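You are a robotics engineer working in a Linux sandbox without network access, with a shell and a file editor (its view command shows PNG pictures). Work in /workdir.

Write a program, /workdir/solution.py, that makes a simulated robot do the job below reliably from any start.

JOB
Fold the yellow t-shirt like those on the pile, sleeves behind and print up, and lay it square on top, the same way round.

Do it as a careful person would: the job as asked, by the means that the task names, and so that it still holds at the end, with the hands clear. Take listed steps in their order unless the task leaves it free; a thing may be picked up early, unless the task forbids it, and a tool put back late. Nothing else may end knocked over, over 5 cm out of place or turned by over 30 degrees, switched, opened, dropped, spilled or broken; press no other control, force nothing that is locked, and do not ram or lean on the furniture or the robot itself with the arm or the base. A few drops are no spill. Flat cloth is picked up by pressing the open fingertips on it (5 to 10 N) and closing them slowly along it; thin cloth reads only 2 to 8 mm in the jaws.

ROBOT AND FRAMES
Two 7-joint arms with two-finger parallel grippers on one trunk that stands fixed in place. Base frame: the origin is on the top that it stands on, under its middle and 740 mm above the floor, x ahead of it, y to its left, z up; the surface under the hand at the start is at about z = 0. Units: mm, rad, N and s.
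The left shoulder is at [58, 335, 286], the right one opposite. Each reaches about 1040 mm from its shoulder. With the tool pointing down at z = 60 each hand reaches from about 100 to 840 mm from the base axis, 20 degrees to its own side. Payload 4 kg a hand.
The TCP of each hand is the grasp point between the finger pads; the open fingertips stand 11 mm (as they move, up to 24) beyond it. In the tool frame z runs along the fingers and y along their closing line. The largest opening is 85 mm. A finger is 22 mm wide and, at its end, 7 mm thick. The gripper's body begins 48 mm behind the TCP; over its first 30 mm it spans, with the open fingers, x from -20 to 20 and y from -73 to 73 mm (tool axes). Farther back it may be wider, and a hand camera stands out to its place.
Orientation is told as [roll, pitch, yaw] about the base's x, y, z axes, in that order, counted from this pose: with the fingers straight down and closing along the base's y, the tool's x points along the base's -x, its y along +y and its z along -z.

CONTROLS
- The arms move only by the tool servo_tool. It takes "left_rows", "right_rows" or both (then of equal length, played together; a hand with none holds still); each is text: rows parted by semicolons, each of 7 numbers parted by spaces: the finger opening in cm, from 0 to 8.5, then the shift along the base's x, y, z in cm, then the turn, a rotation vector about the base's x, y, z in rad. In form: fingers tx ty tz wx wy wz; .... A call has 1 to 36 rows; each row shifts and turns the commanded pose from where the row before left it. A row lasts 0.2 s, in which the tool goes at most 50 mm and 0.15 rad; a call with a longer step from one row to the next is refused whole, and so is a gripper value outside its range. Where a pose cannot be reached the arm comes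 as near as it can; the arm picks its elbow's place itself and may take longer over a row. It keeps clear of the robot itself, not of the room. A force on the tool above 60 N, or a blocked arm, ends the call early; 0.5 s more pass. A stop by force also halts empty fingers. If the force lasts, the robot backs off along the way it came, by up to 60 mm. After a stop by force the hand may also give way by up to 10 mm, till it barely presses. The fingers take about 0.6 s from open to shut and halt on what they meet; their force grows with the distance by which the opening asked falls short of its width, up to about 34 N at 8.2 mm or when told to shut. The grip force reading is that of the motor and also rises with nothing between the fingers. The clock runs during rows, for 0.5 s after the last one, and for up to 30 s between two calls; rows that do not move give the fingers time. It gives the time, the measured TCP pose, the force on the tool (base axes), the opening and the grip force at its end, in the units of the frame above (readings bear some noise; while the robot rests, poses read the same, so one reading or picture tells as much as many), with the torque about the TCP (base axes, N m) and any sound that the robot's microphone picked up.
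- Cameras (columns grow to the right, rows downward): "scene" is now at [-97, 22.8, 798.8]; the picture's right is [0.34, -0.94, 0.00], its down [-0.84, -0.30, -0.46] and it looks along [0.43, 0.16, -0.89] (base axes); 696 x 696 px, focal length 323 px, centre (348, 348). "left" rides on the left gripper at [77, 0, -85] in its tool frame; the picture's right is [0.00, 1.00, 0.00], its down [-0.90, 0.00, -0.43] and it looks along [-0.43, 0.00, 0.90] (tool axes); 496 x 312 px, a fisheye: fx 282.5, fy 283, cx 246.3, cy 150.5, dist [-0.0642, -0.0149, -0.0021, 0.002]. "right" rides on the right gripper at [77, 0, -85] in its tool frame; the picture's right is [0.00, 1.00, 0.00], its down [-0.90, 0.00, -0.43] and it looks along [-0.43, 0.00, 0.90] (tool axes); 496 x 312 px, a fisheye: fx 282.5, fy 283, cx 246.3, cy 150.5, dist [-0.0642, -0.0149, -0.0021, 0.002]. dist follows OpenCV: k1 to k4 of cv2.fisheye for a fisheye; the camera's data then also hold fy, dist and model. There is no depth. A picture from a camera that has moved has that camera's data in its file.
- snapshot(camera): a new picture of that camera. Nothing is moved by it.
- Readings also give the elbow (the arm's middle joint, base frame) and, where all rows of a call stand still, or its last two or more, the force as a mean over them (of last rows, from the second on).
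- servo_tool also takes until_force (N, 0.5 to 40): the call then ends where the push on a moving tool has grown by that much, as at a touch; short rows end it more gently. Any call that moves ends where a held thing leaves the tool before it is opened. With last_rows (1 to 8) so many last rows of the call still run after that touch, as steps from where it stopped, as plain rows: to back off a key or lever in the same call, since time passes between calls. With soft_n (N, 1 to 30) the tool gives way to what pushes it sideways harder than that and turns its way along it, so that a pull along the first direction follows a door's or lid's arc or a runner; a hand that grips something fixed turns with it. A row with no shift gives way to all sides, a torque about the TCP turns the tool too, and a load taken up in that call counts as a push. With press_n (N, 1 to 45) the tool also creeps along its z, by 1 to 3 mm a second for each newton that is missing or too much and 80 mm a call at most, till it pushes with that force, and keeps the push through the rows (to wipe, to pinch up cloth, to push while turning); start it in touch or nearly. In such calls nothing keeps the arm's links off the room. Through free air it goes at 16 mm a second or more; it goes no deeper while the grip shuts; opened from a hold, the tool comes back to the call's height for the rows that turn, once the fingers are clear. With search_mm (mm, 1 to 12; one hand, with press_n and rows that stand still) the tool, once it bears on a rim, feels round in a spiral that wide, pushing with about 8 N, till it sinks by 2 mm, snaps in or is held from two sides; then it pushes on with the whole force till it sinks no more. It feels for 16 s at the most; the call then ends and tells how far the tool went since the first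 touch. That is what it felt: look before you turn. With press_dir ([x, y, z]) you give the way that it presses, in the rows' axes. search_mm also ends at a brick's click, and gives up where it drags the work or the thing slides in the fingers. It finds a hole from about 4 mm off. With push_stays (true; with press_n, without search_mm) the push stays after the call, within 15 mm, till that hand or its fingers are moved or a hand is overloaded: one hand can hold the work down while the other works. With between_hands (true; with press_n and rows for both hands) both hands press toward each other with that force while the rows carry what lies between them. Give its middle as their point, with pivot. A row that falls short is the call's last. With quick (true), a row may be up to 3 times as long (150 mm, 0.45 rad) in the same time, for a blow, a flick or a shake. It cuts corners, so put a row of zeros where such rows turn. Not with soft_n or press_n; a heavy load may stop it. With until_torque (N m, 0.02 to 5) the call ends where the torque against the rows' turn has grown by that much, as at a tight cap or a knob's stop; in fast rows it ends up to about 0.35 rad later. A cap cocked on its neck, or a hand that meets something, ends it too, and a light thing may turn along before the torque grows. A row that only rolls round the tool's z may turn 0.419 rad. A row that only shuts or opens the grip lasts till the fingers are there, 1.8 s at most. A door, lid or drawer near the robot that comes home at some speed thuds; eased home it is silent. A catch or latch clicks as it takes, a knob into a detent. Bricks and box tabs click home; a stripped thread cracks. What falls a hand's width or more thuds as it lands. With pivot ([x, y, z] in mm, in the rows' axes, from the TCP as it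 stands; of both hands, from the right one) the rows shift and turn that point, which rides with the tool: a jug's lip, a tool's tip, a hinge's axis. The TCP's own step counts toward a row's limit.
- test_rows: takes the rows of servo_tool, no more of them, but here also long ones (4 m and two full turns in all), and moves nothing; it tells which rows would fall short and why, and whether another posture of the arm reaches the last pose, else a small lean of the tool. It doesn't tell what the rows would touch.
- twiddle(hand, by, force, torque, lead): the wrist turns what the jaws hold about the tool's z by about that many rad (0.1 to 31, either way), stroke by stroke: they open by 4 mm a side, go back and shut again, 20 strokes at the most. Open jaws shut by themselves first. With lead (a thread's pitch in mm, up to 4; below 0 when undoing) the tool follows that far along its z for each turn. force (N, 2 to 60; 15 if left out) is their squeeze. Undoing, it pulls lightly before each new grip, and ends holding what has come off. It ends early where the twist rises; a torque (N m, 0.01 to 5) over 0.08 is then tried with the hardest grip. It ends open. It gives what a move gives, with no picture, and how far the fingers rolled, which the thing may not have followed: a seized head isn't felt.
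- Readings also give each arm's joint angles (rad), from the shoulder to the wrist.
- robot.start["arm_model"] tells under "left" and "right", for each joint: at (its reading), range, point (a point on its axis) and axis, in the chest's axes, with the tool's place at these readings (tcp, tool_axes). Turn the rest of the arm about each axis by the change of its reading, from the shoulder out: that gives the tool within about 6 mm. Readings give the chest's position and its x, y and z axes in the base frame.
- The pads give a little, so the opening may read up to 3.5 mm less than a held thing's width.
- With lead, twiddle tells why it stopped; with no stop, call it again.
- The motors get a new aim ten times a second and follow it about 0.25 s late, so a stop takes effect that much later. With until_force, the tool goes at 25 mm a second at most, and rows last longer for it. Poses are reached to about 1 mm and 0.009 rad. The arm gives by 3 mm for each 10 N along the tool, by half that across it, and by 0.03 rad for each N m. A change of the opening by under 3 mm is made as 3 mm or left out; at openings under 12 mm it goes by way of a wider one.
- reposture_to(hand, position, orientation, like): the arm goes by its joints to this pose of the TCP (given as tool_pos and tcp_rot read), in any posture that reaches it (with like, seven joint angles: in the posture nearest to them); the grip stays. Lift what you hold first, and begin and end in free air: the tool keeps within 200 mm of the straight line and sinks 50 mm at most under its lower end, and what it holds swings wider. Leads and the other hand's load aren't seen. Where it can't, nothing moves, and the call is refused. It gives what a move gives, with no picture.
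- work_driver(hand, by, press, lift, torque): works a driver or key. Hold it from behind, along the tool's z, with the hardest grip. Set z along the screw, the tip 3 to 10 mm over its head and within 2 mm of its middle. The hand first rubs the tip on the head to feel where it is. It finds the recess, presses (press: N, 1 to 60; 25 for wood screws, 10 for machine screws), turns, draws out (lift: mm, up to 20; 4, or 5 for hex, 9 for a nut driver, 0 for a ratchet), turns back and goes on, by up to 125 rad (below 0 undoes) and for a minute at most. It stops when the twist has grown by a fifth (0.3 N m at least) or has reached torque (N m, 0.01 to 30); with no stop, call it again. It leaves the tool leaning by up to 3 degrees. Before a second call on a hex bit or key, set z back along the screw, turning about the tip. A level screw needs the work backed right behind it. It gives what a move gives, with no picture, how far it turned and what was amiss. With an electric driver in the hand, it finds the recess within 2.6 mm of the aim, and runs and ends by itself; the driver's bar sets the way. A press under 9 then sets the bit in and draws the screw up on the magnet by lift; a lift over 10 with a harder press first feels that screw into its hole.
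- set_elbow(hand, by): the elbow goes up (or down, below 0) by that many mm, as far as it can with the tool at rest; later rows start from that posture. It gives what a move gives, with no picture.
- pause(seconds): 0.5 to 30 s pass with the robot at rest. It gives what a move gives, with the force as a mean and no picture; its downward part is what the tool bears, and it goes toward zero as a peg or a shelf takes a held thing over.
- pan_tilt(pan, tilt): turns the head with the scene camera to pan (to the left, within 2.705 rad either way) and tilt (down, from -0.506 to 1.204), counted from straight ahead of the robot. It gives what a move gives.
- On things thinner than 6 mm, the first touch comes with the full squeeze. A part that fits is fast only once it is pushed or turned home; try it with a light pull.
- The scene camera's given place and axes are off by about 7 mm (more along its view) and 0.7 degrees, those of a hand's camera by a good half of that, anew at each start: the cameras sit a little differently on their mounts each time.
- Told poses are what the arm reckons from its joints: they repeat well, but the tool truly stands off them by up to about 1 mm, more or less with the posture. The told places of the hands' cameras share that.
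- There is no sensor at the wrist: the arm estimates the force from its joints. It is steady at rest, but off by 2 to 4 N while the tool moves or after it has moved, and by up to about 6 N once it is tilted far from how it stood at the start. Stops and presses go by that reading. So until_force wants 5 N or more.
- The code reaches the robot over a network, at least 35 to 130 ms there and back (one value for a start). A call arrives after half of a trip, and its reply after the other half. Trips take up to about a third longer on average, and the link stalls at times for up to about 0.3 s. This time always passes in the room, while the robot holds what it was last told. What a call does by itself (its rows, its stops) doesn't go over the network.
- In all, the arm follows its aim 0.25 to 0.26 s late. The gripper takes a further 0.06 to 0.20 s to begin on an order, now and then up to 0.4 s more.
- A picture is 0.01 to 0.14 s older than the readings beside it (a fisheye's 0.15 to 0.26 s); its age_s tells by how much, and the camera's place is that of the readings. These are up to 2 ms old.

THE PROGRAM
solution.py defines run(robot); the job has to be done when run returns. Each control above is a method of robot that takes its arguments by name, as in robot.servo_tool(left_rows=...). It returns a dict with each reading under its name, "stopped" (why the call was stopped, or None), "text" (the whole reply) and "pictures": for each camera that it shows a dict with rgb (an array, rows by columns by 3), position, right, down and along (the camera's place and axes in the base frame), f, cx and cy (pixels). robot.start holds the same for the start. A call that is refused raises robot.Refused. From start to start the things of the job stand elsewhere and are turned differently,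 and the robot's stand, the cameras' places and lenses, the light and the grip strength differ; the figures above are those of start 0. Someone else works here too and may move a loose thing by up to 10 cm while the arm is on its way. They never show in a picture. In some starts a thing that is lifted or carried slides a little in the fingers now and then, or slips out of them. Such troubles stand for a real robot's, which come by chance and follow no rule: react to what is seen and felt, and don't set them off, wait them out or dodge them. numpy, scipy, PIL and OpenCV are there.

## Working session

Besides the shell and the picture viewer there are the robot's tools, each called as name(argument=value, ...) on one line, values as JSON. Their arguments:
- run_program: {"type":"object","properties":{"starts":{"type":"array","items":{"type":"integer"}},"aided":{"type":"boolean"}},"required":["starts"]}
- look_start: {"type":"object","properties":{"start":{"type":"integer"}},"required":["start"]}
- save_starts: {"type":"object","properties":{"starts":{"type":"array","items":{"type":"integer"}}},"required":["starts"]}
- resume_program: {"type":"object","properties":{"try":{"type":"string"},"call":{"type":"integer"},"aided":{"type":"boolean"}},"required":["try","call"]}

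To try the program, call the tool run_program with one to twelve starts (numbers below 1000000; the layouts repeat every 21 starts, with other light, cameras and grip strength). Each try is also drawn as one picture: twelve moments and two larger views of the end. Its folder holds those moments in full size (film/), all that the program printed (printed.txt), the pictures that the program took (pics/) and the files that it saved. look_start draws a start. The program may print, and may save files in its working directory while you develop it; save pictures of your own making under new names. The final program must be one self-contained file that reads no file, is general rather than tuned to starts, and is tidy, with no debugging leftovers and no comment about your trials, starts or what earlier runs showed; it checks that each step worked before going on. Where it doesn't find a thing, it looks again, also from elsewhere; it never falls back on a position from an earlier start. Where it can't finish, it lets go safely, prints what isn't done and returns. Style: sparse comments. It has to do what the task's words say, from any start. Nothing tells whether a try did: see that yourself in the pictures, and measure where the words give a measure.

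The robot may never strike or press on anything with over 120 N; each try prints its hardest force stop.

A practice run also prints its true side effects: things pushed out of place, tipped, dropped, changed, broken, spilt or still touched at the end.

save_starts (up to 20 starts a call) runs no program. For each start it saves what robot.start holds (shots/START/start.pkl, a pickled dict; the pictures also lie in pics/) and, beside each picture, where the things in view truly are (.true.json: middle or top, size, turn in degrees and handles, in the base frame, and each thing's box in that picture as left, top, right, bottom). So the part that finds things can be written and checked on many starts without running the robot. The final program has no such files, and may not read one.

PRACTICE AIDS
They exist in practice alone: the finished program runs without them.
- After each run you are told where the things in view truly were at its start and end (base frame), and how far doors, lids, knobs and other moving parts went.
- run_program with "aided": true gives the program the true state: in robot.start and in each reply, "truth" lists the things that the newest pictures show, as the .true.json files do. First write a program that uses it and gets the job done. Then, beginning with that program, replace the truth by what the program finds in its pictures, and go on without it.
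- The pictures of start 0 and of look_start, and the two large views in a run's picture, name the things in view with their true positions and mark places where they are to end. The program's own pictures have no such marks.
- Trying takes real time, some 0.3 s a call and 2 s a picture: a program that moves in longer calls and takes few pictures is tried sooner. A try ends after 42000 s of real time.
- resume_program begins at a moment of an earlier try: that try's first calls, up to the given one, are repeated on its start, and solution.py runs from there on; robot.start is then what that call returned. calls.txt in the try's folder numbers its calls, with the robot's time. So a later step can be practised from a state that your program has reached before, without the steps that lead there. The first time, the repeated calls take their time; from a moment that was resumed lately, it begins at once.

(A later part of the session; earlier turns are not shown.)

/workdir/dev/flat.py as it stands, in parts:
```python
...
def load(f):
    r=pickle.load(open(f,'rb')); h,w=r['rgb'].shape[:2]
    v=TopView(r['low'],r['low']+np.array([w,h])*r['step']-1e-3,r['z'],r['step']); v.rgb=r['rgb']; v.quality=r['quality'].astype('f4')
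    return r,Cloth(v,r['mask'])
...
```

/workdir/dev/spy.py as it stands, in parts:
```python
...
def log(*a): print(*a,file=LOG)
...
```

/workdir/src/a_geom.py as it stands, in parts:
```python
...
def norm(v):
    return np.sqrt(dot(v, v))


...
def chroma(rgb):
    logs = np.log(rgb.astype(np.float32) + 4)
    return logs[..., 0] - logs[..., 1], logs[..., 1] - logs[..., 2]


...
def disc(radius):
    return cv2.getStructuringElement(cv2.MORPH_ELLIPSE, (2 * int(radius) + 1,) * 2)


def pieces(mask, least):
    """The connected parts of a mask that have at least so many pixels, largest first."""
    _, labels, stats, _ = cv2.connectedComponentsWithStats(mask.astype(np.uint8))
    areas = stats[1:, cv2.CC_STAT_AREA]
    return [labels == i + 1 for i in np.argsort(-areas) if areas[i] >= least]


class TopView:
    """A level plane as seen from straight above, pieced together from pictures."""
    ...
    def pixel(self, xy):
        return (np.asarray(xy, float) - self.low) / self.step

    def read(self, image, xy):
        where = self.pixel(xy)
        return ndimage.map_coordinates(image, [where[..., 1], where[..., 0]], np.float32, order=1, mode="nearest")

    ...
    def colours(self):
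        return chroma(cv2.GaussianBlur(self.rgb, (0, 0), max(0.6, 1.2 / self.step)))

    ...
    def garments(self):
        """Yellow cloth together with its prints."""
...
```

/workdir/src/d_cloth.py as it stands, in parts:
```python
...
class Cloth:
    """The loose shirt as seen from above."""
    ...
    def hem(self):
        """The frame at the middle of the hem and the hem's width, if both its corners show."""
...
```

View /workdir/v/a.png

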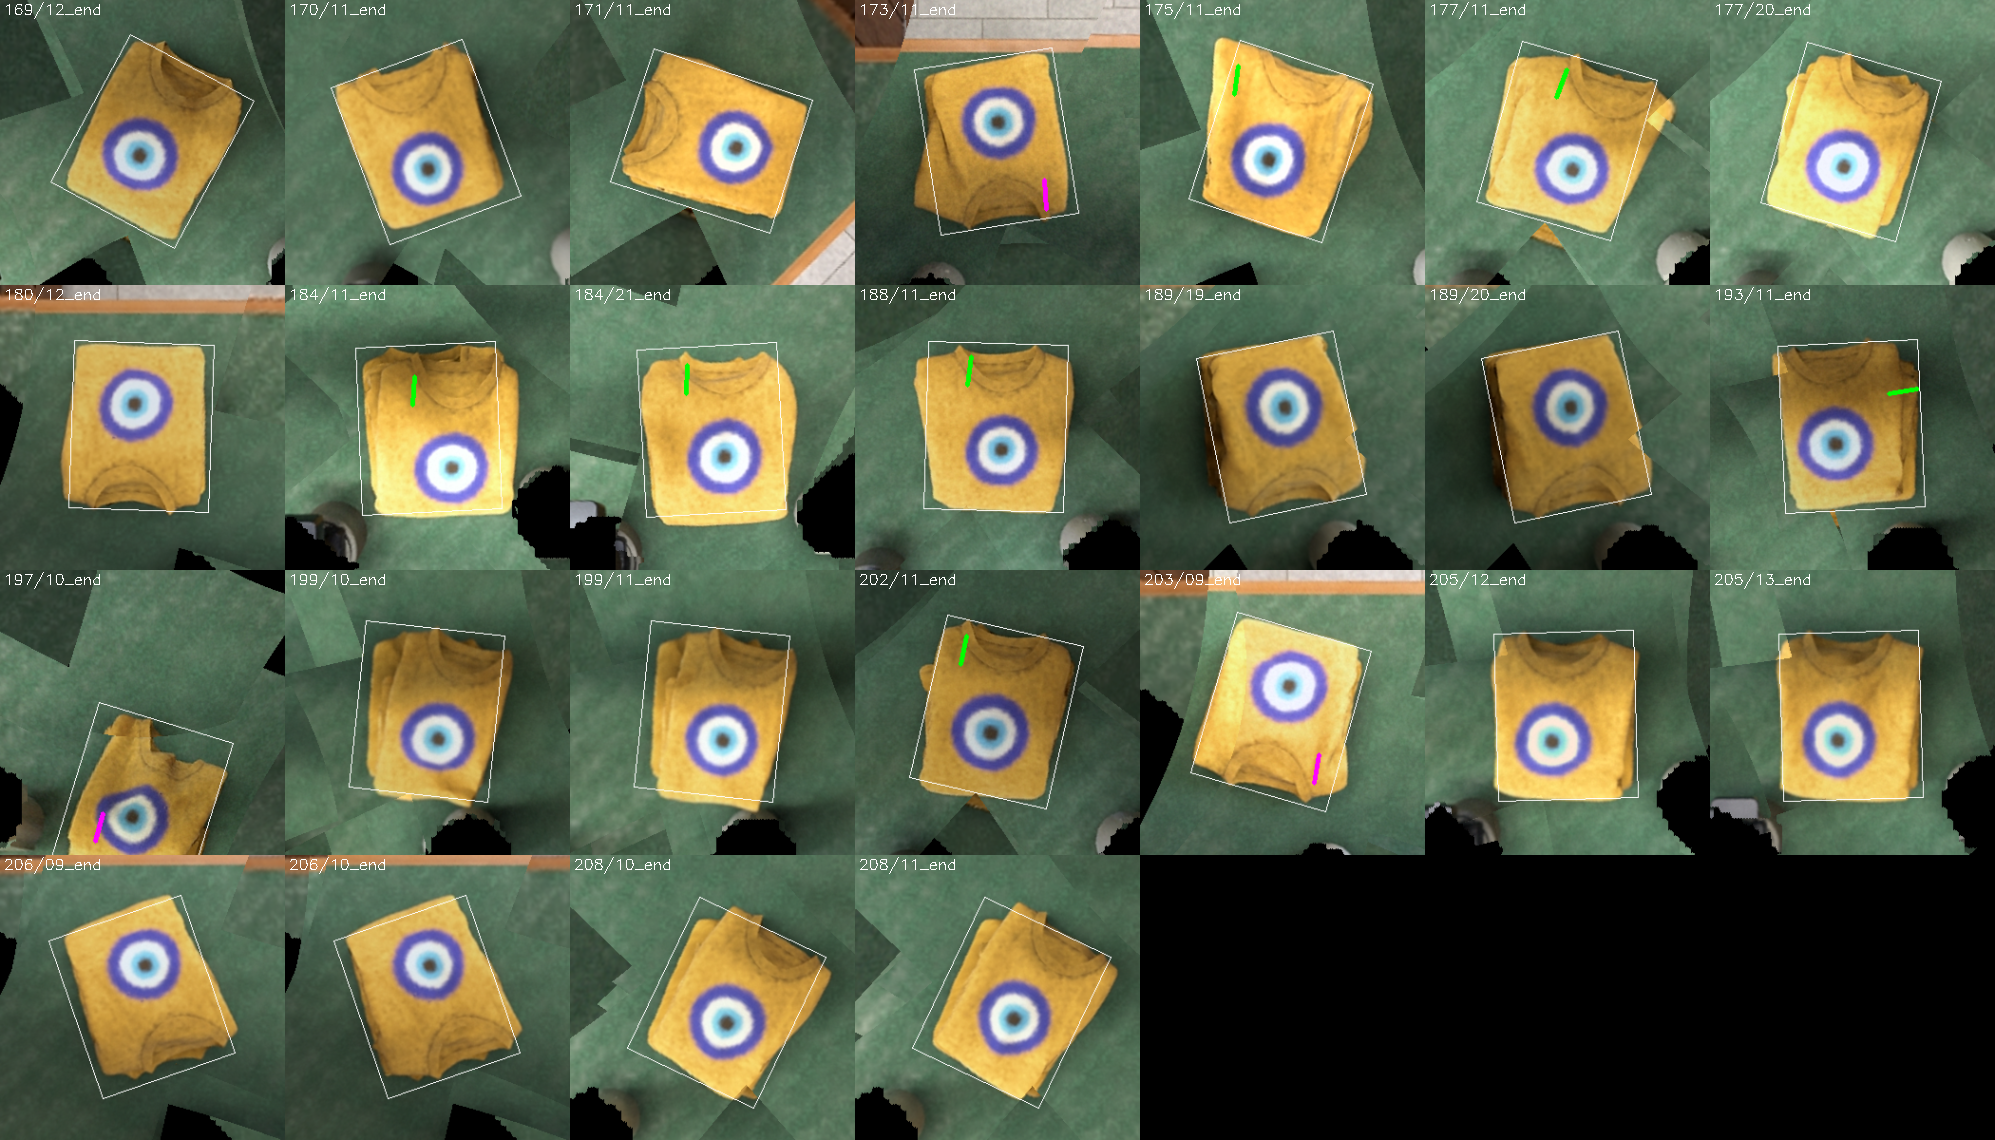

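```bash
cd /workdir && cat > /tmp/hang.py <<'E'
import re,glob,sys
for f in sorted(glob.glob('/workdir/runs/02[01]_*/log.txt')):
    L=open(f).read().split('\n'); 
    for i,l in enumerate(L):
        if l.startswith('== stackings'):
            j=next((k for k in range(i,len(L)) if L[k].startswith(('== RESULT','SHIRT'))),None)
            if j is None or L[j].startswith('SHIRT'): continue
            print('##',f.split('start')[1][:3],re.search(r'fault.*?box',L[j]).group(0)[:-3],re.search(r'neck.*',L[j]).group(0))
            P=[x for x in L[i:j] if ' 10p ' in x]
            print('   ',re.sub(r' q7 \S+| el\d+| F\d+','',re.sub(r'\s+',' ',P[-1].split('10p')[1])))
            for x in L[i:j]:
                if x.startswith('HANG'): print('   ',re.sub(r'\s+',' ',x.split('[')[0]),'neck',re.sub(r'\s+',' ',x.split('[')[-1]),end=';')
            print()
E
python3 /tmp/hang.py
```

```text
## 169 fault 0.50 [ 5.6 13.6] -4.0  neck [-1, 115] top 80.0
     l:[349 245 7] y1.3 l[-0.1 -0.1] w8.5 r:[281 138 9] y-0.1 l[0.1 0.1] w6.7 
    HANG shut bar 127 z 8  neck  -5 -183 -6];    HANG hang bar 129 z 286  neck  1 19 -216];    HANG over bar 128 z 290  neck  -2 16 -216];    HANG end bar 129 z 56  neck  4 206 -14];
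## 170 fault 0.52 [10.6  1.9] -4.5  neck [2, 102] top 76.0
     l:[338 248 7] y0.0 l[ 0. -0.] w7.2 r:[462 206 6] y-1.2 l[-0.1 0.1] w7.5 
    HANG shut bar 130 z 7  neck  8 -163 -6];    HANG hang bar 129 z 273  neck  2 21 -187];    HANG over bar 131 z 275  neck  1 23 -187];    HANG end bar 130 z 54  neck  -4 183 3];
## 171 fault 0.30 [-1.2  4.8] -0.5  neck [9, 90] top 85.0
     l:[243 -56 7] y-1.5 l[0.1 0.1] w7.2 r:[346 11 8] y-0.3 l[-0.1 -0. ] w6.4 
    HANG shut bar 123 z 8  neck  11 -174 -6];    HANG hang bar 121 z 283  neck  7 28 -203];    HANG over bar 122 z 289  neck  15 29 -202];    HANG end bar 123 z 56  neck  9 184 -12];
## 173 fault 1.27 [ 7.  11.3] -5.5  neck [3, 108] top 80.0
     l:[ 290 -136 9] y2.1 l[-0.3 -0.5] w7.6 r:[ 222 -237 9] y0.5 l[-0.2 -0.2] w6.7 
    HANG shut bar 122 z 9  neck  3 179 -7];    HANG hang bar 127 z 284  neck  -4 -35 -202];    HANG over bar 122 z 289  neck  -9 -35 -198];    HANG end bar 125 z 55  neck  2 -198 -12];
## 175 fault 2.39 [8.4 7.8] 11.0  neck [5, 99] top 96.0
     l:[326 239 8] y-0.2 l[0. 0.] w2.9 r:[433 170 7] y-1.1 l[-0.4 0.1] w5.9 
    HANG shut bar 127 z 7  neck  13 -171 -5];    HANG hang bar 133 z 279  neck  23 9 -195];    HANG over bar 129 z 284  neck  12 23 -197];    HANG end bar 130 z 56  neck  1 183 -4];
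## 177 fault 2.20 [-17.3   3. ] -6.0  neck [-32, 99] top 79.0
     l:[287 221 8] y-0.0 l[-0.1 0. ] w8.0 r:[396 140 9] y-1.5 l[-0.2 0.2] w7.2 
    HANG shut bar 136 z 9  neck  -28 -166 -7];    HANG hang bar 139 z 270  neck  -33 17 -194];    HANG over bar 137 z 275  neck  -39 15 -194];    HANG end bar 135 z 55  neck -44 182 -7];
## 177 fault 0.44 [1.3 2.6] -0.5  neck [-11, 94] top 81.0
     l:[466 294 8] y0.2 l[-0.1 -0. ] w7.6 r:[354 286 9] y-1.0 l[0.3 0. ] w8.0 
    HANG shut bar 112 z 8  neck  -11 -169 -6];    HANG hang bar 115 z 278  neck  -8 15 -195];    HANG over bar 113 z 284  neck  -19 16 -200];    HANG end bar 113 z 57  neck -27 181 -11];
## 180 fault 0.61 [-8.8  8.8] -1.5  neck [-8, 99] top 79.0
     l:[360 -54 8] y2.2 l[-0. -0.1] w7.9 r:[ 320 -180 7] y0.8 l[0. 0.1] w6.3 
    HANG shut bar 132 z 7  neck  7 176 -6];    HANG hang bar 135 z 283  neck  8 -23 -203];    HANG over bar 133 z 288  neck  10 -27 -203];    HANG end bar 133 z 54  neck  7 -192 -11];
## 184 fault 1.33 [-27.6 -17.9] -5.5  neck [-39, 83] top 75.0
     l:[401 212 6] y-0.4 l[-0.1 0.1] w6.9 r:[276 268 8] y-1.6 l[ 0.1 -0. ] w6.9 
    HANG shut bar 137 z 7  neck  -17 -165 -5];    HANG hang bar 139 z 280  neck  -17 7 -191];    HANG over bar 138 z 285  neck  -15 19 -192];    HANG end bar 138 z 58  neck -27 179 -5];
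## 184 fault 1.42 [-15.6  -0.6] -6.0  neck [-21, 96] top 82.0
     l:[372 232 7] y-0.4 l[-0.3 0.2] w3.9 r:[251 273 8] y-1.6 l[-0. 0.] w8.4 
    HANG shut bar 128 z 8  neck  -18 -188 -6];    HANG hang bar 130 z 286  neck  -12 23 -217];    HANG over bar 127 z 291  neck  -18 30 -216];    HANG end bar 128 z 58  neck -21 196 -15];
## 188 fault 2.12 [-8.3  4.5] -5.5  neck [-1, 100] top 78.0
     l:[428 199 8] y0.1 l[-0.1 0. ] w8.4 r:[298 229 9] y-1.4 l[ 0.1 -0. ] w6.1 
    HANG shut bar 133 z 8  neck  1 -176 -6];    HANG hang bar 132 z 288  neck  7 24 -205];    HANG over bar 133 z 293  neck  5 23 -206];    HANG end bar 133 z 58  neck  1 192 -15];
## 189 fault 0.30 [ 7.9 11.6] 2.5  neck [1, 99] top 84.0
     l:[205 36 7] y0.7 l[ 0.2 -0.1] w7.3 r:[318 -23 7] y-1.3 l[-0.1 0.1] w6.7 
    HANG shut bar 128 z 7  neck  4 178 -5];    HANG hang bar 129 z 287  neck  9 -16 -201];    HANG over bar 127 z 292  neck  5 -22 -200];    HANG end bar 128 z 55  neck  17 -189 -11];
## 193 fault 9.72 [21.5 13.8] -83.5  neck [26, 107] top 78.0
     r:[272 171 6] y-1.8 l[ 0.1 -0.1] w3.6 
    HANG shut bar 122 z 7  neck  -9 -171 -5];    HANG hang bar 117 z 284  neck  21 27 -205];    HANG over bar 124 z 289  neck  8 32 -204];    HANG end bar 128 z 58  neck  13 192 -14];
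## 197 fault 5.20 [ -12.  -108.9] 0.5  neck [-22, 210] top 72.0
     r:[ 138 -564 46] y-0.6 l[0. 0.1] w2.4 
    HANG shut bar 120 z 8  neck  1 -177 -6];    HANG hang bar 121 z 291  neck  -2 19 -202];    HANG over bar 119 z 298  neck  23 41 -197];    HANG end bar 120 z 56  neck  5 187 -54];
## 199 fault 0.66 [-18.3   3.9] 5.0  neck [-48, 95] top 83.0
     l:[369 123 9] y0.4 l[-0.2 0.1] w6.8 r:[274 149 10] y-1.7 l[ 0.2 -0.2] w6.8 
    HANG shut bar 98 z 9  neck  -14 -176 -7];    HANG hang bar 94 z 291  neck  -18 4 -203];    HANG over bar 96 z 296  neck  -26 17 -205];    HANG end bar 97 z 57  neck -46 188 -14];
## 202 fault 1.13 [2.2 7.8] 2.0  neck [16, 96] top 83.0
     l:[383 226 7] y1.3 l[-0.1 -0.1] w6.5 r:[306 135 8] y-0.1 l[0.1 0.2] w7.5 
    HANG shut bar 118 z 8  neck  -10 -178 -6];    HANG hang bar 123 z 280  neck  -11 11 -204];    HANG over bar 119 z 284  neck  -10 19 -205];    HANG end bar 119 z 56  neck  -8 189 -13];
## 203 fault 1.10 [0.8 1.7] 5.5  neck [5, 99] top 82.0
     l:[357 -65 8] y1.1 l[-0.1 -0. ] w8.4 r:[226 -90 7] y-0.8 l[0.1 0. ] w7.2 
    HANG shut bar 133 z 7  neck -13 176 -5];    HANG hang bar 135 z 285  neck  -9 -17 -206];    HANG over bar 134 z 289  neck  -8 -29 -205];    HANG end bar 134 z 56  neck  -7 -188 -12];
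## 205 fault 0.96 [18.   4.3] -5.0  neck [2, 91] top 80.0
     l:[295 243 8] y1.0 l[-0.1 -0.1] w7.6 r:[229 129 6] y-0.2 l[0.1 0.1] w8.0 
    HANG shut bar 132 z 7  neck  18 -165 -5];    HANG hang bar 140 z 273  neck  10 13 -195];    HANG over bar 137 z 278  neck  7 17 -196];    HANG end bar 137 z 58  neck  5 175 -15];
## 206 fault 0.76 [17.2 -3.2] -6.5  neck [32, 88] top 88.0
     l:[224 45 6] y0.5 l[ 0.1 -0.1] w6.7 r:[339 -18 8] y-1.4 l[-0.1 0.1] w8.0 
    HANG shut bar 131 z 7  neck -20 175 -5];    HANG hang bar 132 z 294  neck  -19 -8 -201];    HANG over bar 131 z 299  neck  -18 -14 -202];    HANG end bar 131 z 55  neck  -25 -181 -12];
## 208 fault 0.99 [-11.4  13. ] -8.5  neck [-33, 111] top 84.0
     l:[342 47 9] y2.3 l[ 0. -0.1] w2.0 r:[338 -62 8] y0.8 l[0. 0.3] w7.3 
    HANG shut bar 109 z 8  neck  0 -175 -6];    HANG hang bar 115 z 285  neck  -11 19 -205];    HANG over bar 112 z 291  neck  -7 18 -206];    HANG end bar 113 z 57  neck -34 196 -10];
```

```bash
cd /workdir && python3 dev/stages.py 024 0.62 210:5 213:5 215:5 216:7 218:6 220:7 221:6 222:7 225:8 227:5 229:8 213:23
```

```text
(no output)
```

View /workdir/v/a.png

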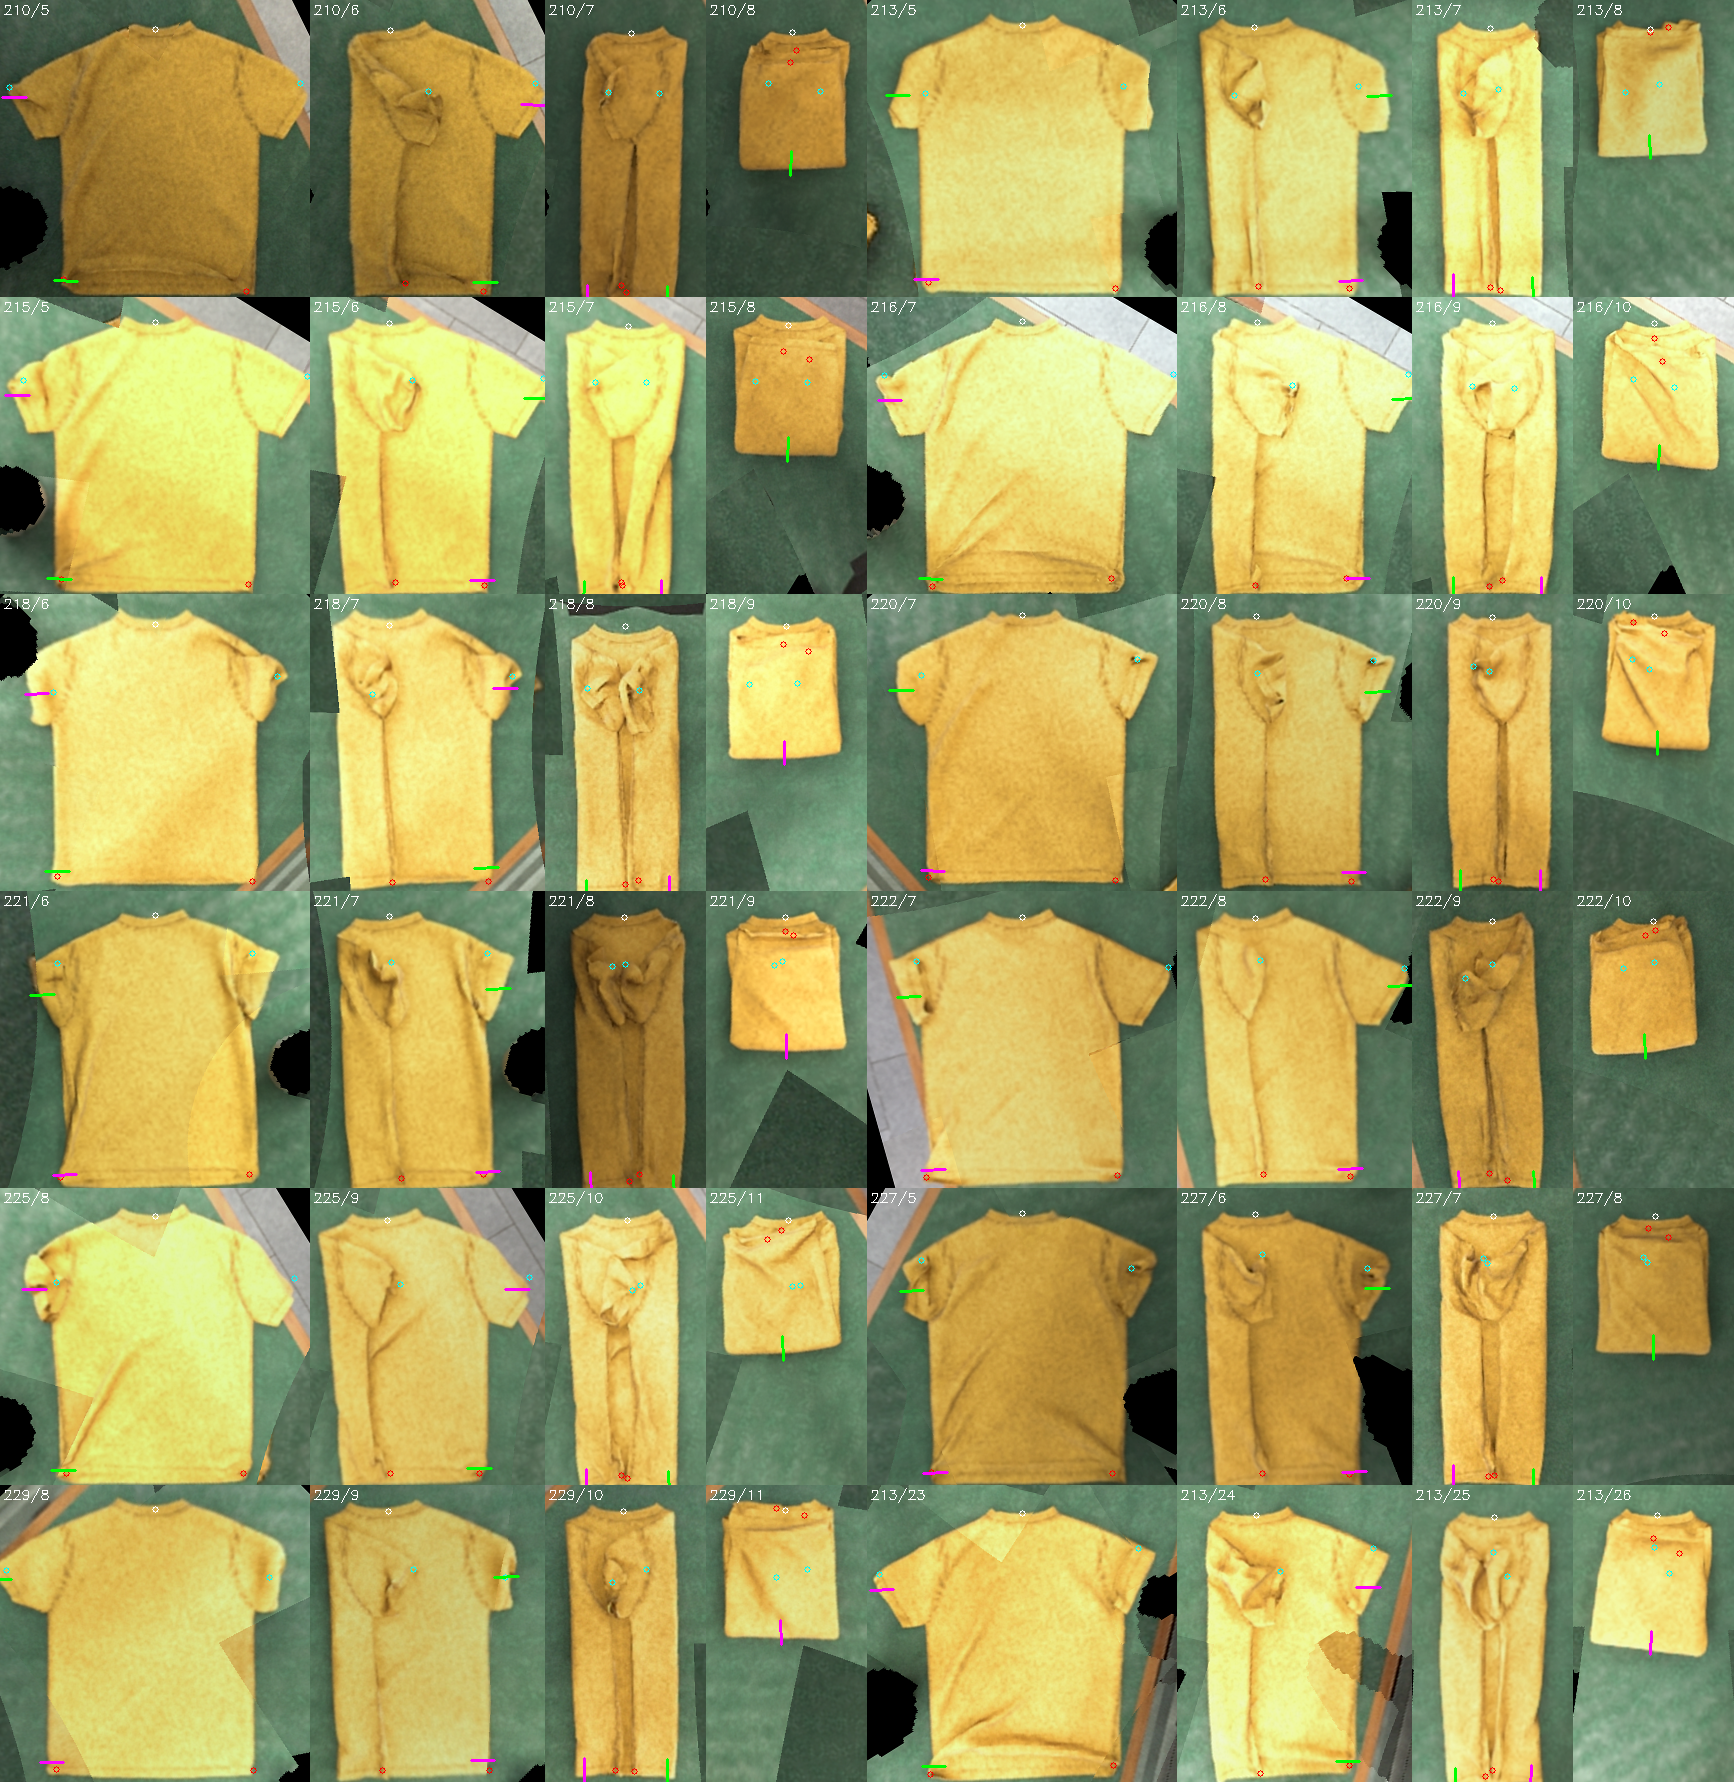

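```bash
cd /workdir && cat > dev/trans.py <<'E'
# which true points each spreading action took: h=hem corner, s=sleeve tip, n=neck, ?=other (with mm off)
import sys,re,glob,pickle,numpy as np
def label(t,p):
    P=np.array(t['own_corners']+[t['neck']])[:,:2]; d=np.linalg.norm(P-p,axis=1); k=np.argmin(d/np.array([1,1,1.7,1.7,1.5]))
    return (['h','H','s','S','n'][k]+str(int(d[k]/10))) if d[k]<[60,60,100,100,85][k] else '?'
for run in sys.argv[1:]:
  for d in sorted(glob.glob(f'/workdir/runs/{run}_start*')):
    L=open(d+'/log.txt').read().split('\n'); o=[]; f=None; kind=None
    for l in L:
        if l.startswith('SHIRT'): f=l.split()[1]; up=' up True' in l
        elif l.startswith('== RESULT'): f=None
        elif l.startswith('== fold'): o.append('|F|')
        elif l.startswith('== O'): o.append('O')
        elif l.startswith('== can'): o.append('flat')
        elif l.startswith('=='): kind=l.split()[1]
        elif l.startswith('PLAN call') and kind in('t1','t2','hem') and f:
            r=pickle.load(open(f'{d}/{f}.pkl','rb'))
            if r['truth']: o.append(f"{f[:2]}{ {'t1':'t','t2':'T','hem':'H'}[kind]}{'^' if up and kind=='hem' else ''}({''.join(label(r['truth'],at+out*26) for h,at,out,end in r['marks'])})")
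    print(d.split('start')[1],' '.join(o)[:330])
E
python3 dev/trans.py 020 021 024
```

```text
168 02t(S3) 03T(S3s2) 04H^(h2H1) flat 05H(H2h1) flat 06H(H0h1) flat 07H(H2h0) flat 08H(H1h1) flat 09H(H1h1) flat |F| 14t(?) 15t(h1) 16T(h0n3) 17T(h1n2)
169 02t(S4) 03T(S3H1) 04T(S3s1) 05H(h1H1) 06H^(h1H2) 07H(H0h3) flat |F|
170 02t(S4) 03T(S4s1) 04T(s9S3) 05H^(H2h0) 06H^(h1H1) flat |F|
171 02t(S4) 03T(S0s1) 04T(S0H0) 05T(S0s0) 06H(H1h1) flat |F|
172 02t(S3) 03T(S0H0) 04T(s1S1) 05H^(H1h2) 06H^(h1H2) flat |F| 11t(?) 12T(S6?) 13T(S1H3) 14T(h0S1) 15H(H2h1) flat 16H(H1h2) flat 17H(H1h1)
173 02t(S3) 03T(S3H0) 04T(S2s1) 05H(h2H1) 06H^(h1H0) flat |F| O 12T(n4H1) 13H^(h0H0) 14H(H0h1) 15H(H0h0) 16T(S4H1)
175 02t(S4) 03T(S3H1) 04T(s0S3) 05H^(H1h1) 06H^(h2H1) flat |F| O 12T(S8H1) 13T(S1H1) 14T(s0S1) 15H(H1h0) flat 16H(H2h2)
177 02t(S3) 03T(S3H0) 04T(S1s0) 05H(h1H2) 06H^(h1H2) flat |F| O 12T(n8H1) 13T(H2S0) 14T(S1s1) 15H(H1h2) flat |F|
180 02t(S4) 03T(S1?) 04T(S3s1) 05H(H1h1) flat 06H(H0h2) 07H(H1h0) flat |F|
184 02t(S4) 03T(S1H1) 04T(S0s1) 05H(h1H1) 06H^(h0H2) flat |F| O 12T(n7H3) 13T(H4S0) 14T(S1s1) 15H(h1H1) 16H^(h0H1) flat |F| O
187 02t(S4) 03T(S3s1) 04H(H2h1) 05H(H1h2) flat |F| 10t(?) 11T(?h1) 12T(n5h1) 13T(n5h1) 14T(s1h0) 15T(S0s0) 16T(H3S0) 17T(s2S0) 18T(h3s1)
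188 02t(S4) 03T(S2H1) 04T(s1S2) 05H^(H1h1) 06H^(h1H0) flat |F| O 12T(?H2) 13T(??) 14T(?n7) 15T(n7?) 16H(?H3) 17H^(?H5)
189 02t(s5) 03T(n2h1) 04H(H0h1) flat |F| 09t(?) 10t(S2) 11T(S3H3) 12T(s1S0) 13H^(H3h1) 14H^(h1H1) flat |F|
193 02t(S3) 03T(S1H1) 04T(S1s1) 05H^(H1h1) 06H^(h2H0) flat |F| O
195 02t(S3) 03T(S3H1) 04T(S2s1) 05T(?s1) 06T(S1s1) 07T(h0s1) 08T(?s0) 09T(S4s0) 10T(S3s1) 11T(?s0) 12T(H1s1) 13T(?s1) 14T(S1s0)
197 03t(S3) 04T(S3s1) 05H(H1h1) flat |F| O
199 02t(S3) 03T(s6S0) 04H^(H1h1) 05H^(h1H1) flat |F|
200 02t(S4) 03T(s1S6) 04H(H1h1) flat |F| 09t(?) 10T(s1?) 11T(s3S1) 12H^(H1h1) 13H^(h1H1) flat 14H(H1h1)
202 02t(S4) 03T(S4H2) 04T(S2s0) 05H(H1h1) 06H(H1h1) flat |F| O 12T(?H0) 13H^(h1H1) flat |F|
203 02t(S4) 03T(S3s2) 04H^(h1H1) flat |F| O 10T(?H1) 11H(S2h3) 12H^(h0H1) 13H(H2h1) 14T(s3h2) 15T(S1s2)
204 02t(S3) 03T(S6s1) 04H^(h1H2) flat |F| 08T(n4h5) 09T(h4n5) 10T(h4n4) 11T(H4n1) 12T(H4S1) 13T(s1S0) 14H(H1h1) flat |F| 17T(n4H1)
205 02t(S4) 03T(S4H1) 04T(S2s1) 05H(h2H1) 06H^(h1H1) 07H(H1h1) flat |F|
206 02t(S5) 03T(S1s3) 04H^(h2H0) flat |F|
208 03t(S4) 04T(S3s1) 05H(H1h1) flat |F|
210 02t(S4) 03T(S2s1) 04H^(h2H2) flat |F|
213 02t(S4) 03T(S2s0) 04H(H1h1) flat |F| O 11T(n0H1) 12H^(H0h1) 13H^(h1H0) 14H(H2h1) 15T(h2s4) 16H(S2h1) 17H^(h3H2) 18H(H3h1) 19T(s4h1) 20T(s4S0) 21H(h2H2) 22H^(h1H1) flat |F| O
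215 02t(S2) 03T(S2s7) 04H^(h1H1) flat |F| O 10t(n1) 11T(n0h5) 12H(H3h4) 13H(H1h2) 14H(H2h2) 15T(S5H4) 16T(n5?) 17H(S0?) 18H^(h2H4) 19H^(h1H3) 20T(?S3) 21T(H4n4)
216 02t(S4) 03T(S3H0) 04T(S2s1) 05H(h1H0) 06H^(h1H1) flat |F| O
218 03t(S3) 04T(S4s2) 05H(H1h2) flat |F|
220 02t(S3) 03T(S3H1) 04T(S1s1) 05H^(H1h1) 06H^(h1H2) flat |F|
221 02t(S3) 03T(S2s1) 04H(h1H1) 05H^(h1H1) flat |F|
222 02t(S3) 03T(S3H1) 04T(S3s1) 05H(h1H1) 06H^(h2H1) flat |F|
224 02t(S3) 03T(S3s1) 04H^(h1H1) flat |F| 08t(?) 09t(h1) 10T(h2n1????????) O 10t(h2n1????????) O 10t(h2n1????????) O 10t(h2n1????????) O 10t(h2n1????????) O 10t(h2n1????????) O 10t(h2n1????????) O 10t(h2n1????????) O 10t(h2n1????????)
225 03t(S3) 04T(S3H0) 05T(S2s2) 06H(h2H0) 07H^(h1H2) flat |F|
227 02t(S4) 03T(S1s9) 04H^(h1H1) flat |F| O 10T(S5H0) 11T(S3s1) 12T(S7H1) 13T(S7h0) 14H^(h2H1) flat |F| 18T(n5?) 19T(H2n1) 20T(n0?) 21T(n1?) 22T(n2?) 23T(n0?) 24T(n1?) 25T(n1?) 26T(n0?)
229 03t(S4) 04T(S2s0) 05T(s0h2) 06T(s2S1) 07H(H0h1) flat |F|
```

```bash
cd /workdir && python3 dev/show.py 0.46 7 runs/021_start195/{04,05,06,07,08,09,10,11,12,13,14}_shirt.pkl runs/020_start187/{16,17,18}_shirt.pkl runs/024_start227/{19,20,21}_shirt.pkl runs/021_start204/{09,10,11,12}_shirt.pkl runs/020_start188/{13,14,15,16,17}_shirt.pkl runs/020_start168/{16,17}_shirt.pkl
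```

```text
(no output)
```

View /workdir/v/a.png

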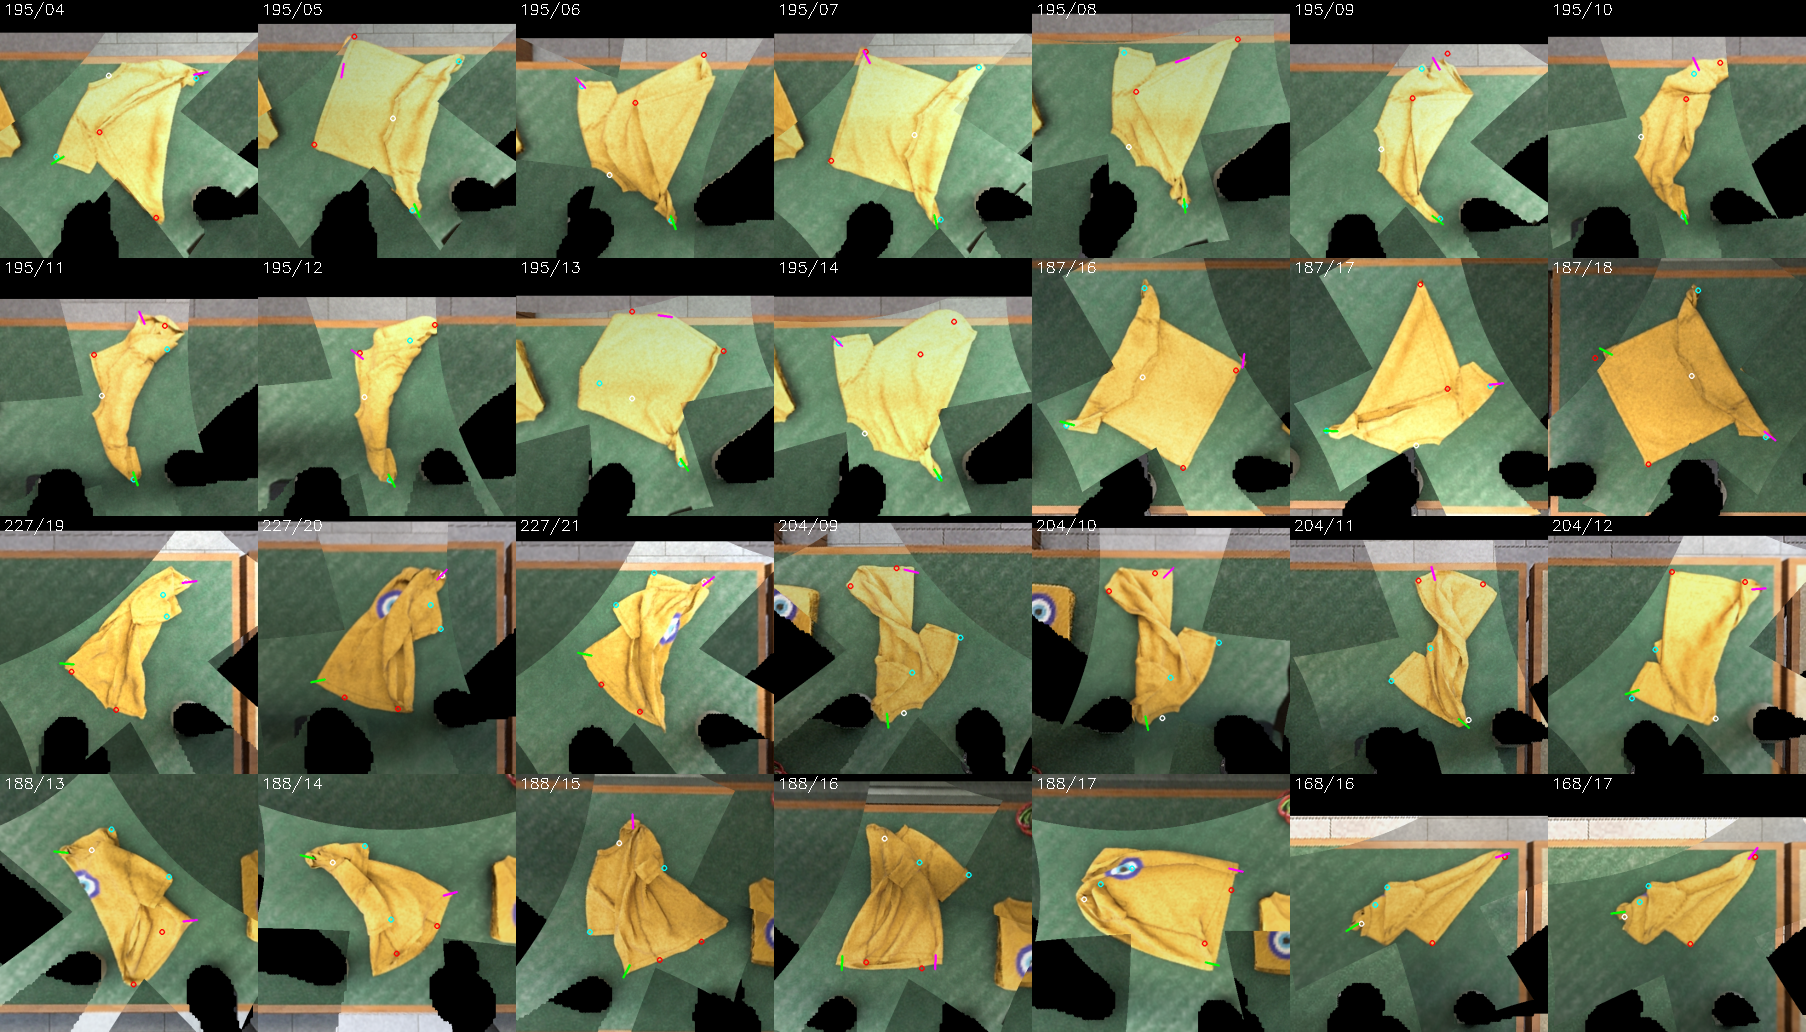

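```bash
cd /workdir && cat > dev/recs.py <<'E'
import glob,pickle,sys,os
exec(''.join(open(f).read() for f in sorted(glob.glob('/workdir/src/*.py'))))
np.set_printoptions(precision=1,suppress=True,linewidth=200)
def load(f,remask=False):
    r=pickle.load(open(f,'rb')); h,w=r['rgb'].shape[:2]
    v=TopView(r['low'],r['low']+(np.array([w,h])-.5)*r['step'],r['z'],r['step']); v.rgb=r['rgb']; v.quality=r['quality'].astype('f4'); m=r['mask']
    if remask:
        c=cv2.morphologyEx(v.garments().astype('u1'),cv2.MORPH_OPEN,disc(4/v.step))>0
        m=ndimage.binary_fill_holes(max(pieces(c,3000),key=lambda p:(p&m).sum()))
    return r,Cloth(v,m)
E
cat > /tmp/t.py <<'E'
exec(open('/workdir/dev/recs.py').read())
for f in ['021_start195/05','021_start195/07','021_start195/08','020_start187/16','020_start187/18']:
    r,c=load(f'/workdir/runs/{f}_shirt.pkl',True); h=c.hem(); print(f,r['mask'].sum(),c.mask.sum(),h and h[1],[c.view.read(c.gap,np.array([p[:2]]))[0].round() for p in r['truth']['own_corners']])
E
python3 /tmp/t.py
```

```text
021_start195/05 48795 48795 None [np.float32(91.0), np.float32(-7.0), np.float32(-6.0), np.float32(-7.0)]
021_start195/07 66056 66056 None [np.float32(6.0), np.float32(-7.0), np.float32(-1.0), np.float32(-8.0)]
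021_start195/08 34273 34273 None [np.float32(78.0), np.float32(-1.0), np.float32(-6.0), np.float32(67.0)]
020_start187/16 72354 72354 337.52236207587487 [np.float32(-1.0), np.float32(-11.0), np.float32(-10.0), np.float32(-3.0)]
020_start187/18 73753 73753 289.64322545802673 [np.float32(23.0), np.float32(-5.0), np.float32(-4.0), np.float32(-4.0)]
```

```bash
cd /workdir && cat > /tmp/t.py <<'E'
exec(open('/workdir/dev/recs.py').read())
ims=[]
for f in ['021_start195/05','021_start195/07','021_start195/08','021_start195/13']:
    r,c=load(f'/workdir/runs/{f}_shirt.pkl',True); im=r['rgb'].copy()
    for p in c.view.pixel(c.rim).astype(int): im[p[1],p[0]]=(255,0,0)
    ims.append(im); red,green=c.view.colours()
    bright=(r['rgb'][...,0]>150)&(green>.15)&~c.mask
    print(f,'missed',np.percentile(r['rgb'][bright],[10,50,90],axis=0).tolist(),np.percentile(red[bright],[10,50,90]).round(2).tolist(),np.percentile(green[bright],[10,50,90]).round(2).tolist())
cv2.imwrite('/workdir/v/a.png',np.hstack(ims)[...,::-1])
# colour stats over all runs
for d in sorted(glob.glob('/workdir/runs/0[12]*')):
    o=[]
    for f in sorted(glob.glob(d+'/*_shirt.pkl'))[:14]:
        r=pickle.load(open(f,'rb')); m=cv2.erode(r['mask'].astype('u1'),disc(4))>0
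        if m.sum()<1000: continue
        red,green=chroma(cv2.GaussianBlur(r['rgb'],(0,0),1)); o.append([np.percentile(green[m],10),np.median(green[m]),np.median(red[m]),np.median(r['rgb'][m][:,0])])
    if o: o=np.array(o); print(d[-12:].replace('start',''),f'{o[:,0].min():.2f} {o[:,1].min():.2f} {o[:,2].min():.2f} {o[:,3].max():.0f}',end=' | ')
E
python3 /tmp/t.py; ls runs/024_start215/ runs/021_start195 | head -60 | tr '\n' ' '
```

```text
021_start195/05 missed [[171.0, 133.0, 76.0], [191.0, 197.0, 136.0], [206.0, 213.0, 154.0]] [-0.07, -0.05, 0.28] [0.28, 0.35, 0.57]
021_start195/07 missed [[158.0, 121.0, 65.0], [208.0, 182.0, 116.0], [226.0, 207.0, 162.0]] [-0.2, 0.15, 0.31] [0.18, 0.36, 0.89]
021_start195/08 missed [[169.0, 124.0, 81.0], [189.0, 199.0, 135.0], [199.0, 211.0, 152.0]] [-0.07, -0.05, 0.33] [0.28, 0.35, 0.46]
021_start195/13 missed [[183.0, 143.0, 88.0], [204.0, 213.0, 142.0], [218.0, 224.0, 162.0]] [-0.08, -0.04, 0.24] [0.27, 0.36, 0.58]
s/012_0 0.58 0.65 0.15 255 | s/012_1 0.69 0.81 0.24 250 | /012_12 0.58 0.67 0.16 254 | /012_15 0.55 0.67 0.12 250 | /012_16 0.62 0.78 0.21 242 | /012_19 0.60 0.75 0.18 254 | s/012_2 0.53 0.62 0.15 252 | s/012_3 0.66 0.79 0.24 234 | s/012_4 0.61 0.72 0.19 254 | s/012_5 0.60 0.72 0.19 254 | s/012_7 0.57 0.67 0.17 254 | s/012_9 -0.04 0.72 0.21 254 | s/014_0 0.02 0.63 -0.00 247 | s/014_1 0.52 0.64 0.06 218 | /014_12 0.57 0.73 0.19 245 | /014_15 0.51 0.62 0.09 240 | /014_16 -0.02 0.52 -0.02 253 | /014_19 0.30 0.49 0.00 255 | s/014_2 -0.28 0.42 -0.03 241 | s/014_3 0.63 0.78 0.19 253 | s/014_4 0.52 0.69 0.09 244 | s/014_5 -0.08 0.65 0.10 237 | s/014_7 0.66 0.78 0.19 246 | s/014_9 0.73 0.81 0.15 239 | /015_15 0.54 0.65 0.13 254 | /016_15 0.70 0.79 0.23 210 | /018_21 0.05 0.74 0.22 241 | /018_22 0.67 0.75 0.18 251 | /018_23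 0.58 0.71 0.14 237 | /018_24 0.48 0.69 -0.01 246 | /018_25 0.57 0.74 0.06 254 | /018_26 -0.03 0.52 0.01 237 | /018_28 0.56 0.73 0.15 241 | /018_30 0.31 0.42 -0.09 245 | /018_33 0.35 0.52 0.05 241 | /018_36 0.70 0.82 0.24 237 | /018_37 0.60 0.74 0.10 252 | /018_40 0.54 0.67 0.11 255 | 019_105 0.03 0.69 0.08 254 | 019_108 0.48 0.60 0.06 233 | 019_126 0.06 0.74 0.20 252 | 019_129 0.40 0.53 -0.03 245 | 019_147 0.06 0.75 0.20 252 | 019_150 0.53 0.67 0.03 236 | /019_42 -0.06 0.64 0.06 235 | /019_45 0.72 0.79 0.20 254 | /019_63 -0.01 0.69 0.13 250 | /019_66 0.64 0.72 0.14 254 | /019_84 -0.00 0.69 0.18 245 | /019_87 0.63 0.75 0.09 254 | 020_168 -0.07 0.60 0.13 237 | 020_169 0.55 0.73 0.11 221 | 020_170 0.24 0.51 -0.07 245 | 020_171 0.66 0.77 0.14 254 | 020_172 -0.09 0.77 0.20 254 | 020_173 0.68 0.82 0.25 239 | 020_175 0.65 0.78 0.15 254 | 020_177 0.41 0.56 -0.01 248 | 020_180 0.50 0.65 0.04 231 | 020_184 0.47 0.59 0.07 245 | 020_187 0.42 0.60 0.01 254 | 020_188 0.59 0.72 0.08 239 | 021_189 -0.08 0.75 0.22 240 | 021_193 0.52 0.67 0.13 235 | 021_195 0.30 0.43 -0.02 245 | 021_197 0.64 0.73 0.20 253 | 021_199 -0.00 0.64 0.13 246 | 021_200 0.62 0.78 0.18 230 | 021_202 0.71 0.79 0.20 223 | 021_203 -0.07 0.56 0.06 250 | 021_204 -0.03 0.61 0.13 237 | 021_205 0.61 0.72 0.06 255 | 021_206 0.00 0.60 0.11 240 | 021_208 0.63 0.71 0.19 240 | 022_206 0.70 0.79 0.19 242 | 023_206 0.75 0.83 0.22 242 | 024_210 -0.02 0.83 0.24 192 | 024_213 0.28 0.44 -0.02 241 | 024_215 -0.08 0.60 -0.05 243 | 024_216 0.04 0.39 -0.00 254 | 024_218 0.49 0.59 0.07 252 | 024_220 0.00 0.61 0.04 247 | 024_221 0.66 0.76 0.16 251 | 024_222 0.53 0.62 0.13 237 | 024_224 0.03 0.71 0.08 255 | 024_225 0.40 0.55 -0.02 252 | 024_227 -0.02 0.62 0.13 253 | 024_229 0.50 0.62 0.06 230 | runs/021_start195: 01_pile.pkl 02_shirt.pkl 03_shirt.pkl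 04_shirt.pkl 05_shirt.pkl 06_shirt.pkl 07_shirt.pkl 08_shirt.pkl 09_shirt.pkl 10_shirt.pkl 11_shirt.pkl 12_shirt.pkl 13_shirt.pkl 14_shirt.pkl calls.txt film.png log.txt no01.pk no02.pk no03.pk no04.pk no05.pk no06.pk no07.pk no08.pk no09.pk no10.pk no11.pk no12.pk no13.pk no14.pk no15.pk printed.txt solution.py  runs/024_start215/: 01_pile.pkl 02_shirt.pkl 03_shirt.pkl 04_shirt.pkl 05_shirt.pkl 06_shirt.pkl 07_shirt.pkl 08_shirt.pkl 09_end.pkl 10_shirt.pkl 11_shirt.pkl 12_shirt.pkl 13_shirt.pkl 14_shirt.pkl 15_shirt.pkl 16_shirt.pkl 17_shirt.pkl 18_shirt.pkl 19_shirt.pkl 20_shirt.pkl 21_shirt.pkl calls.txt film.png 
```

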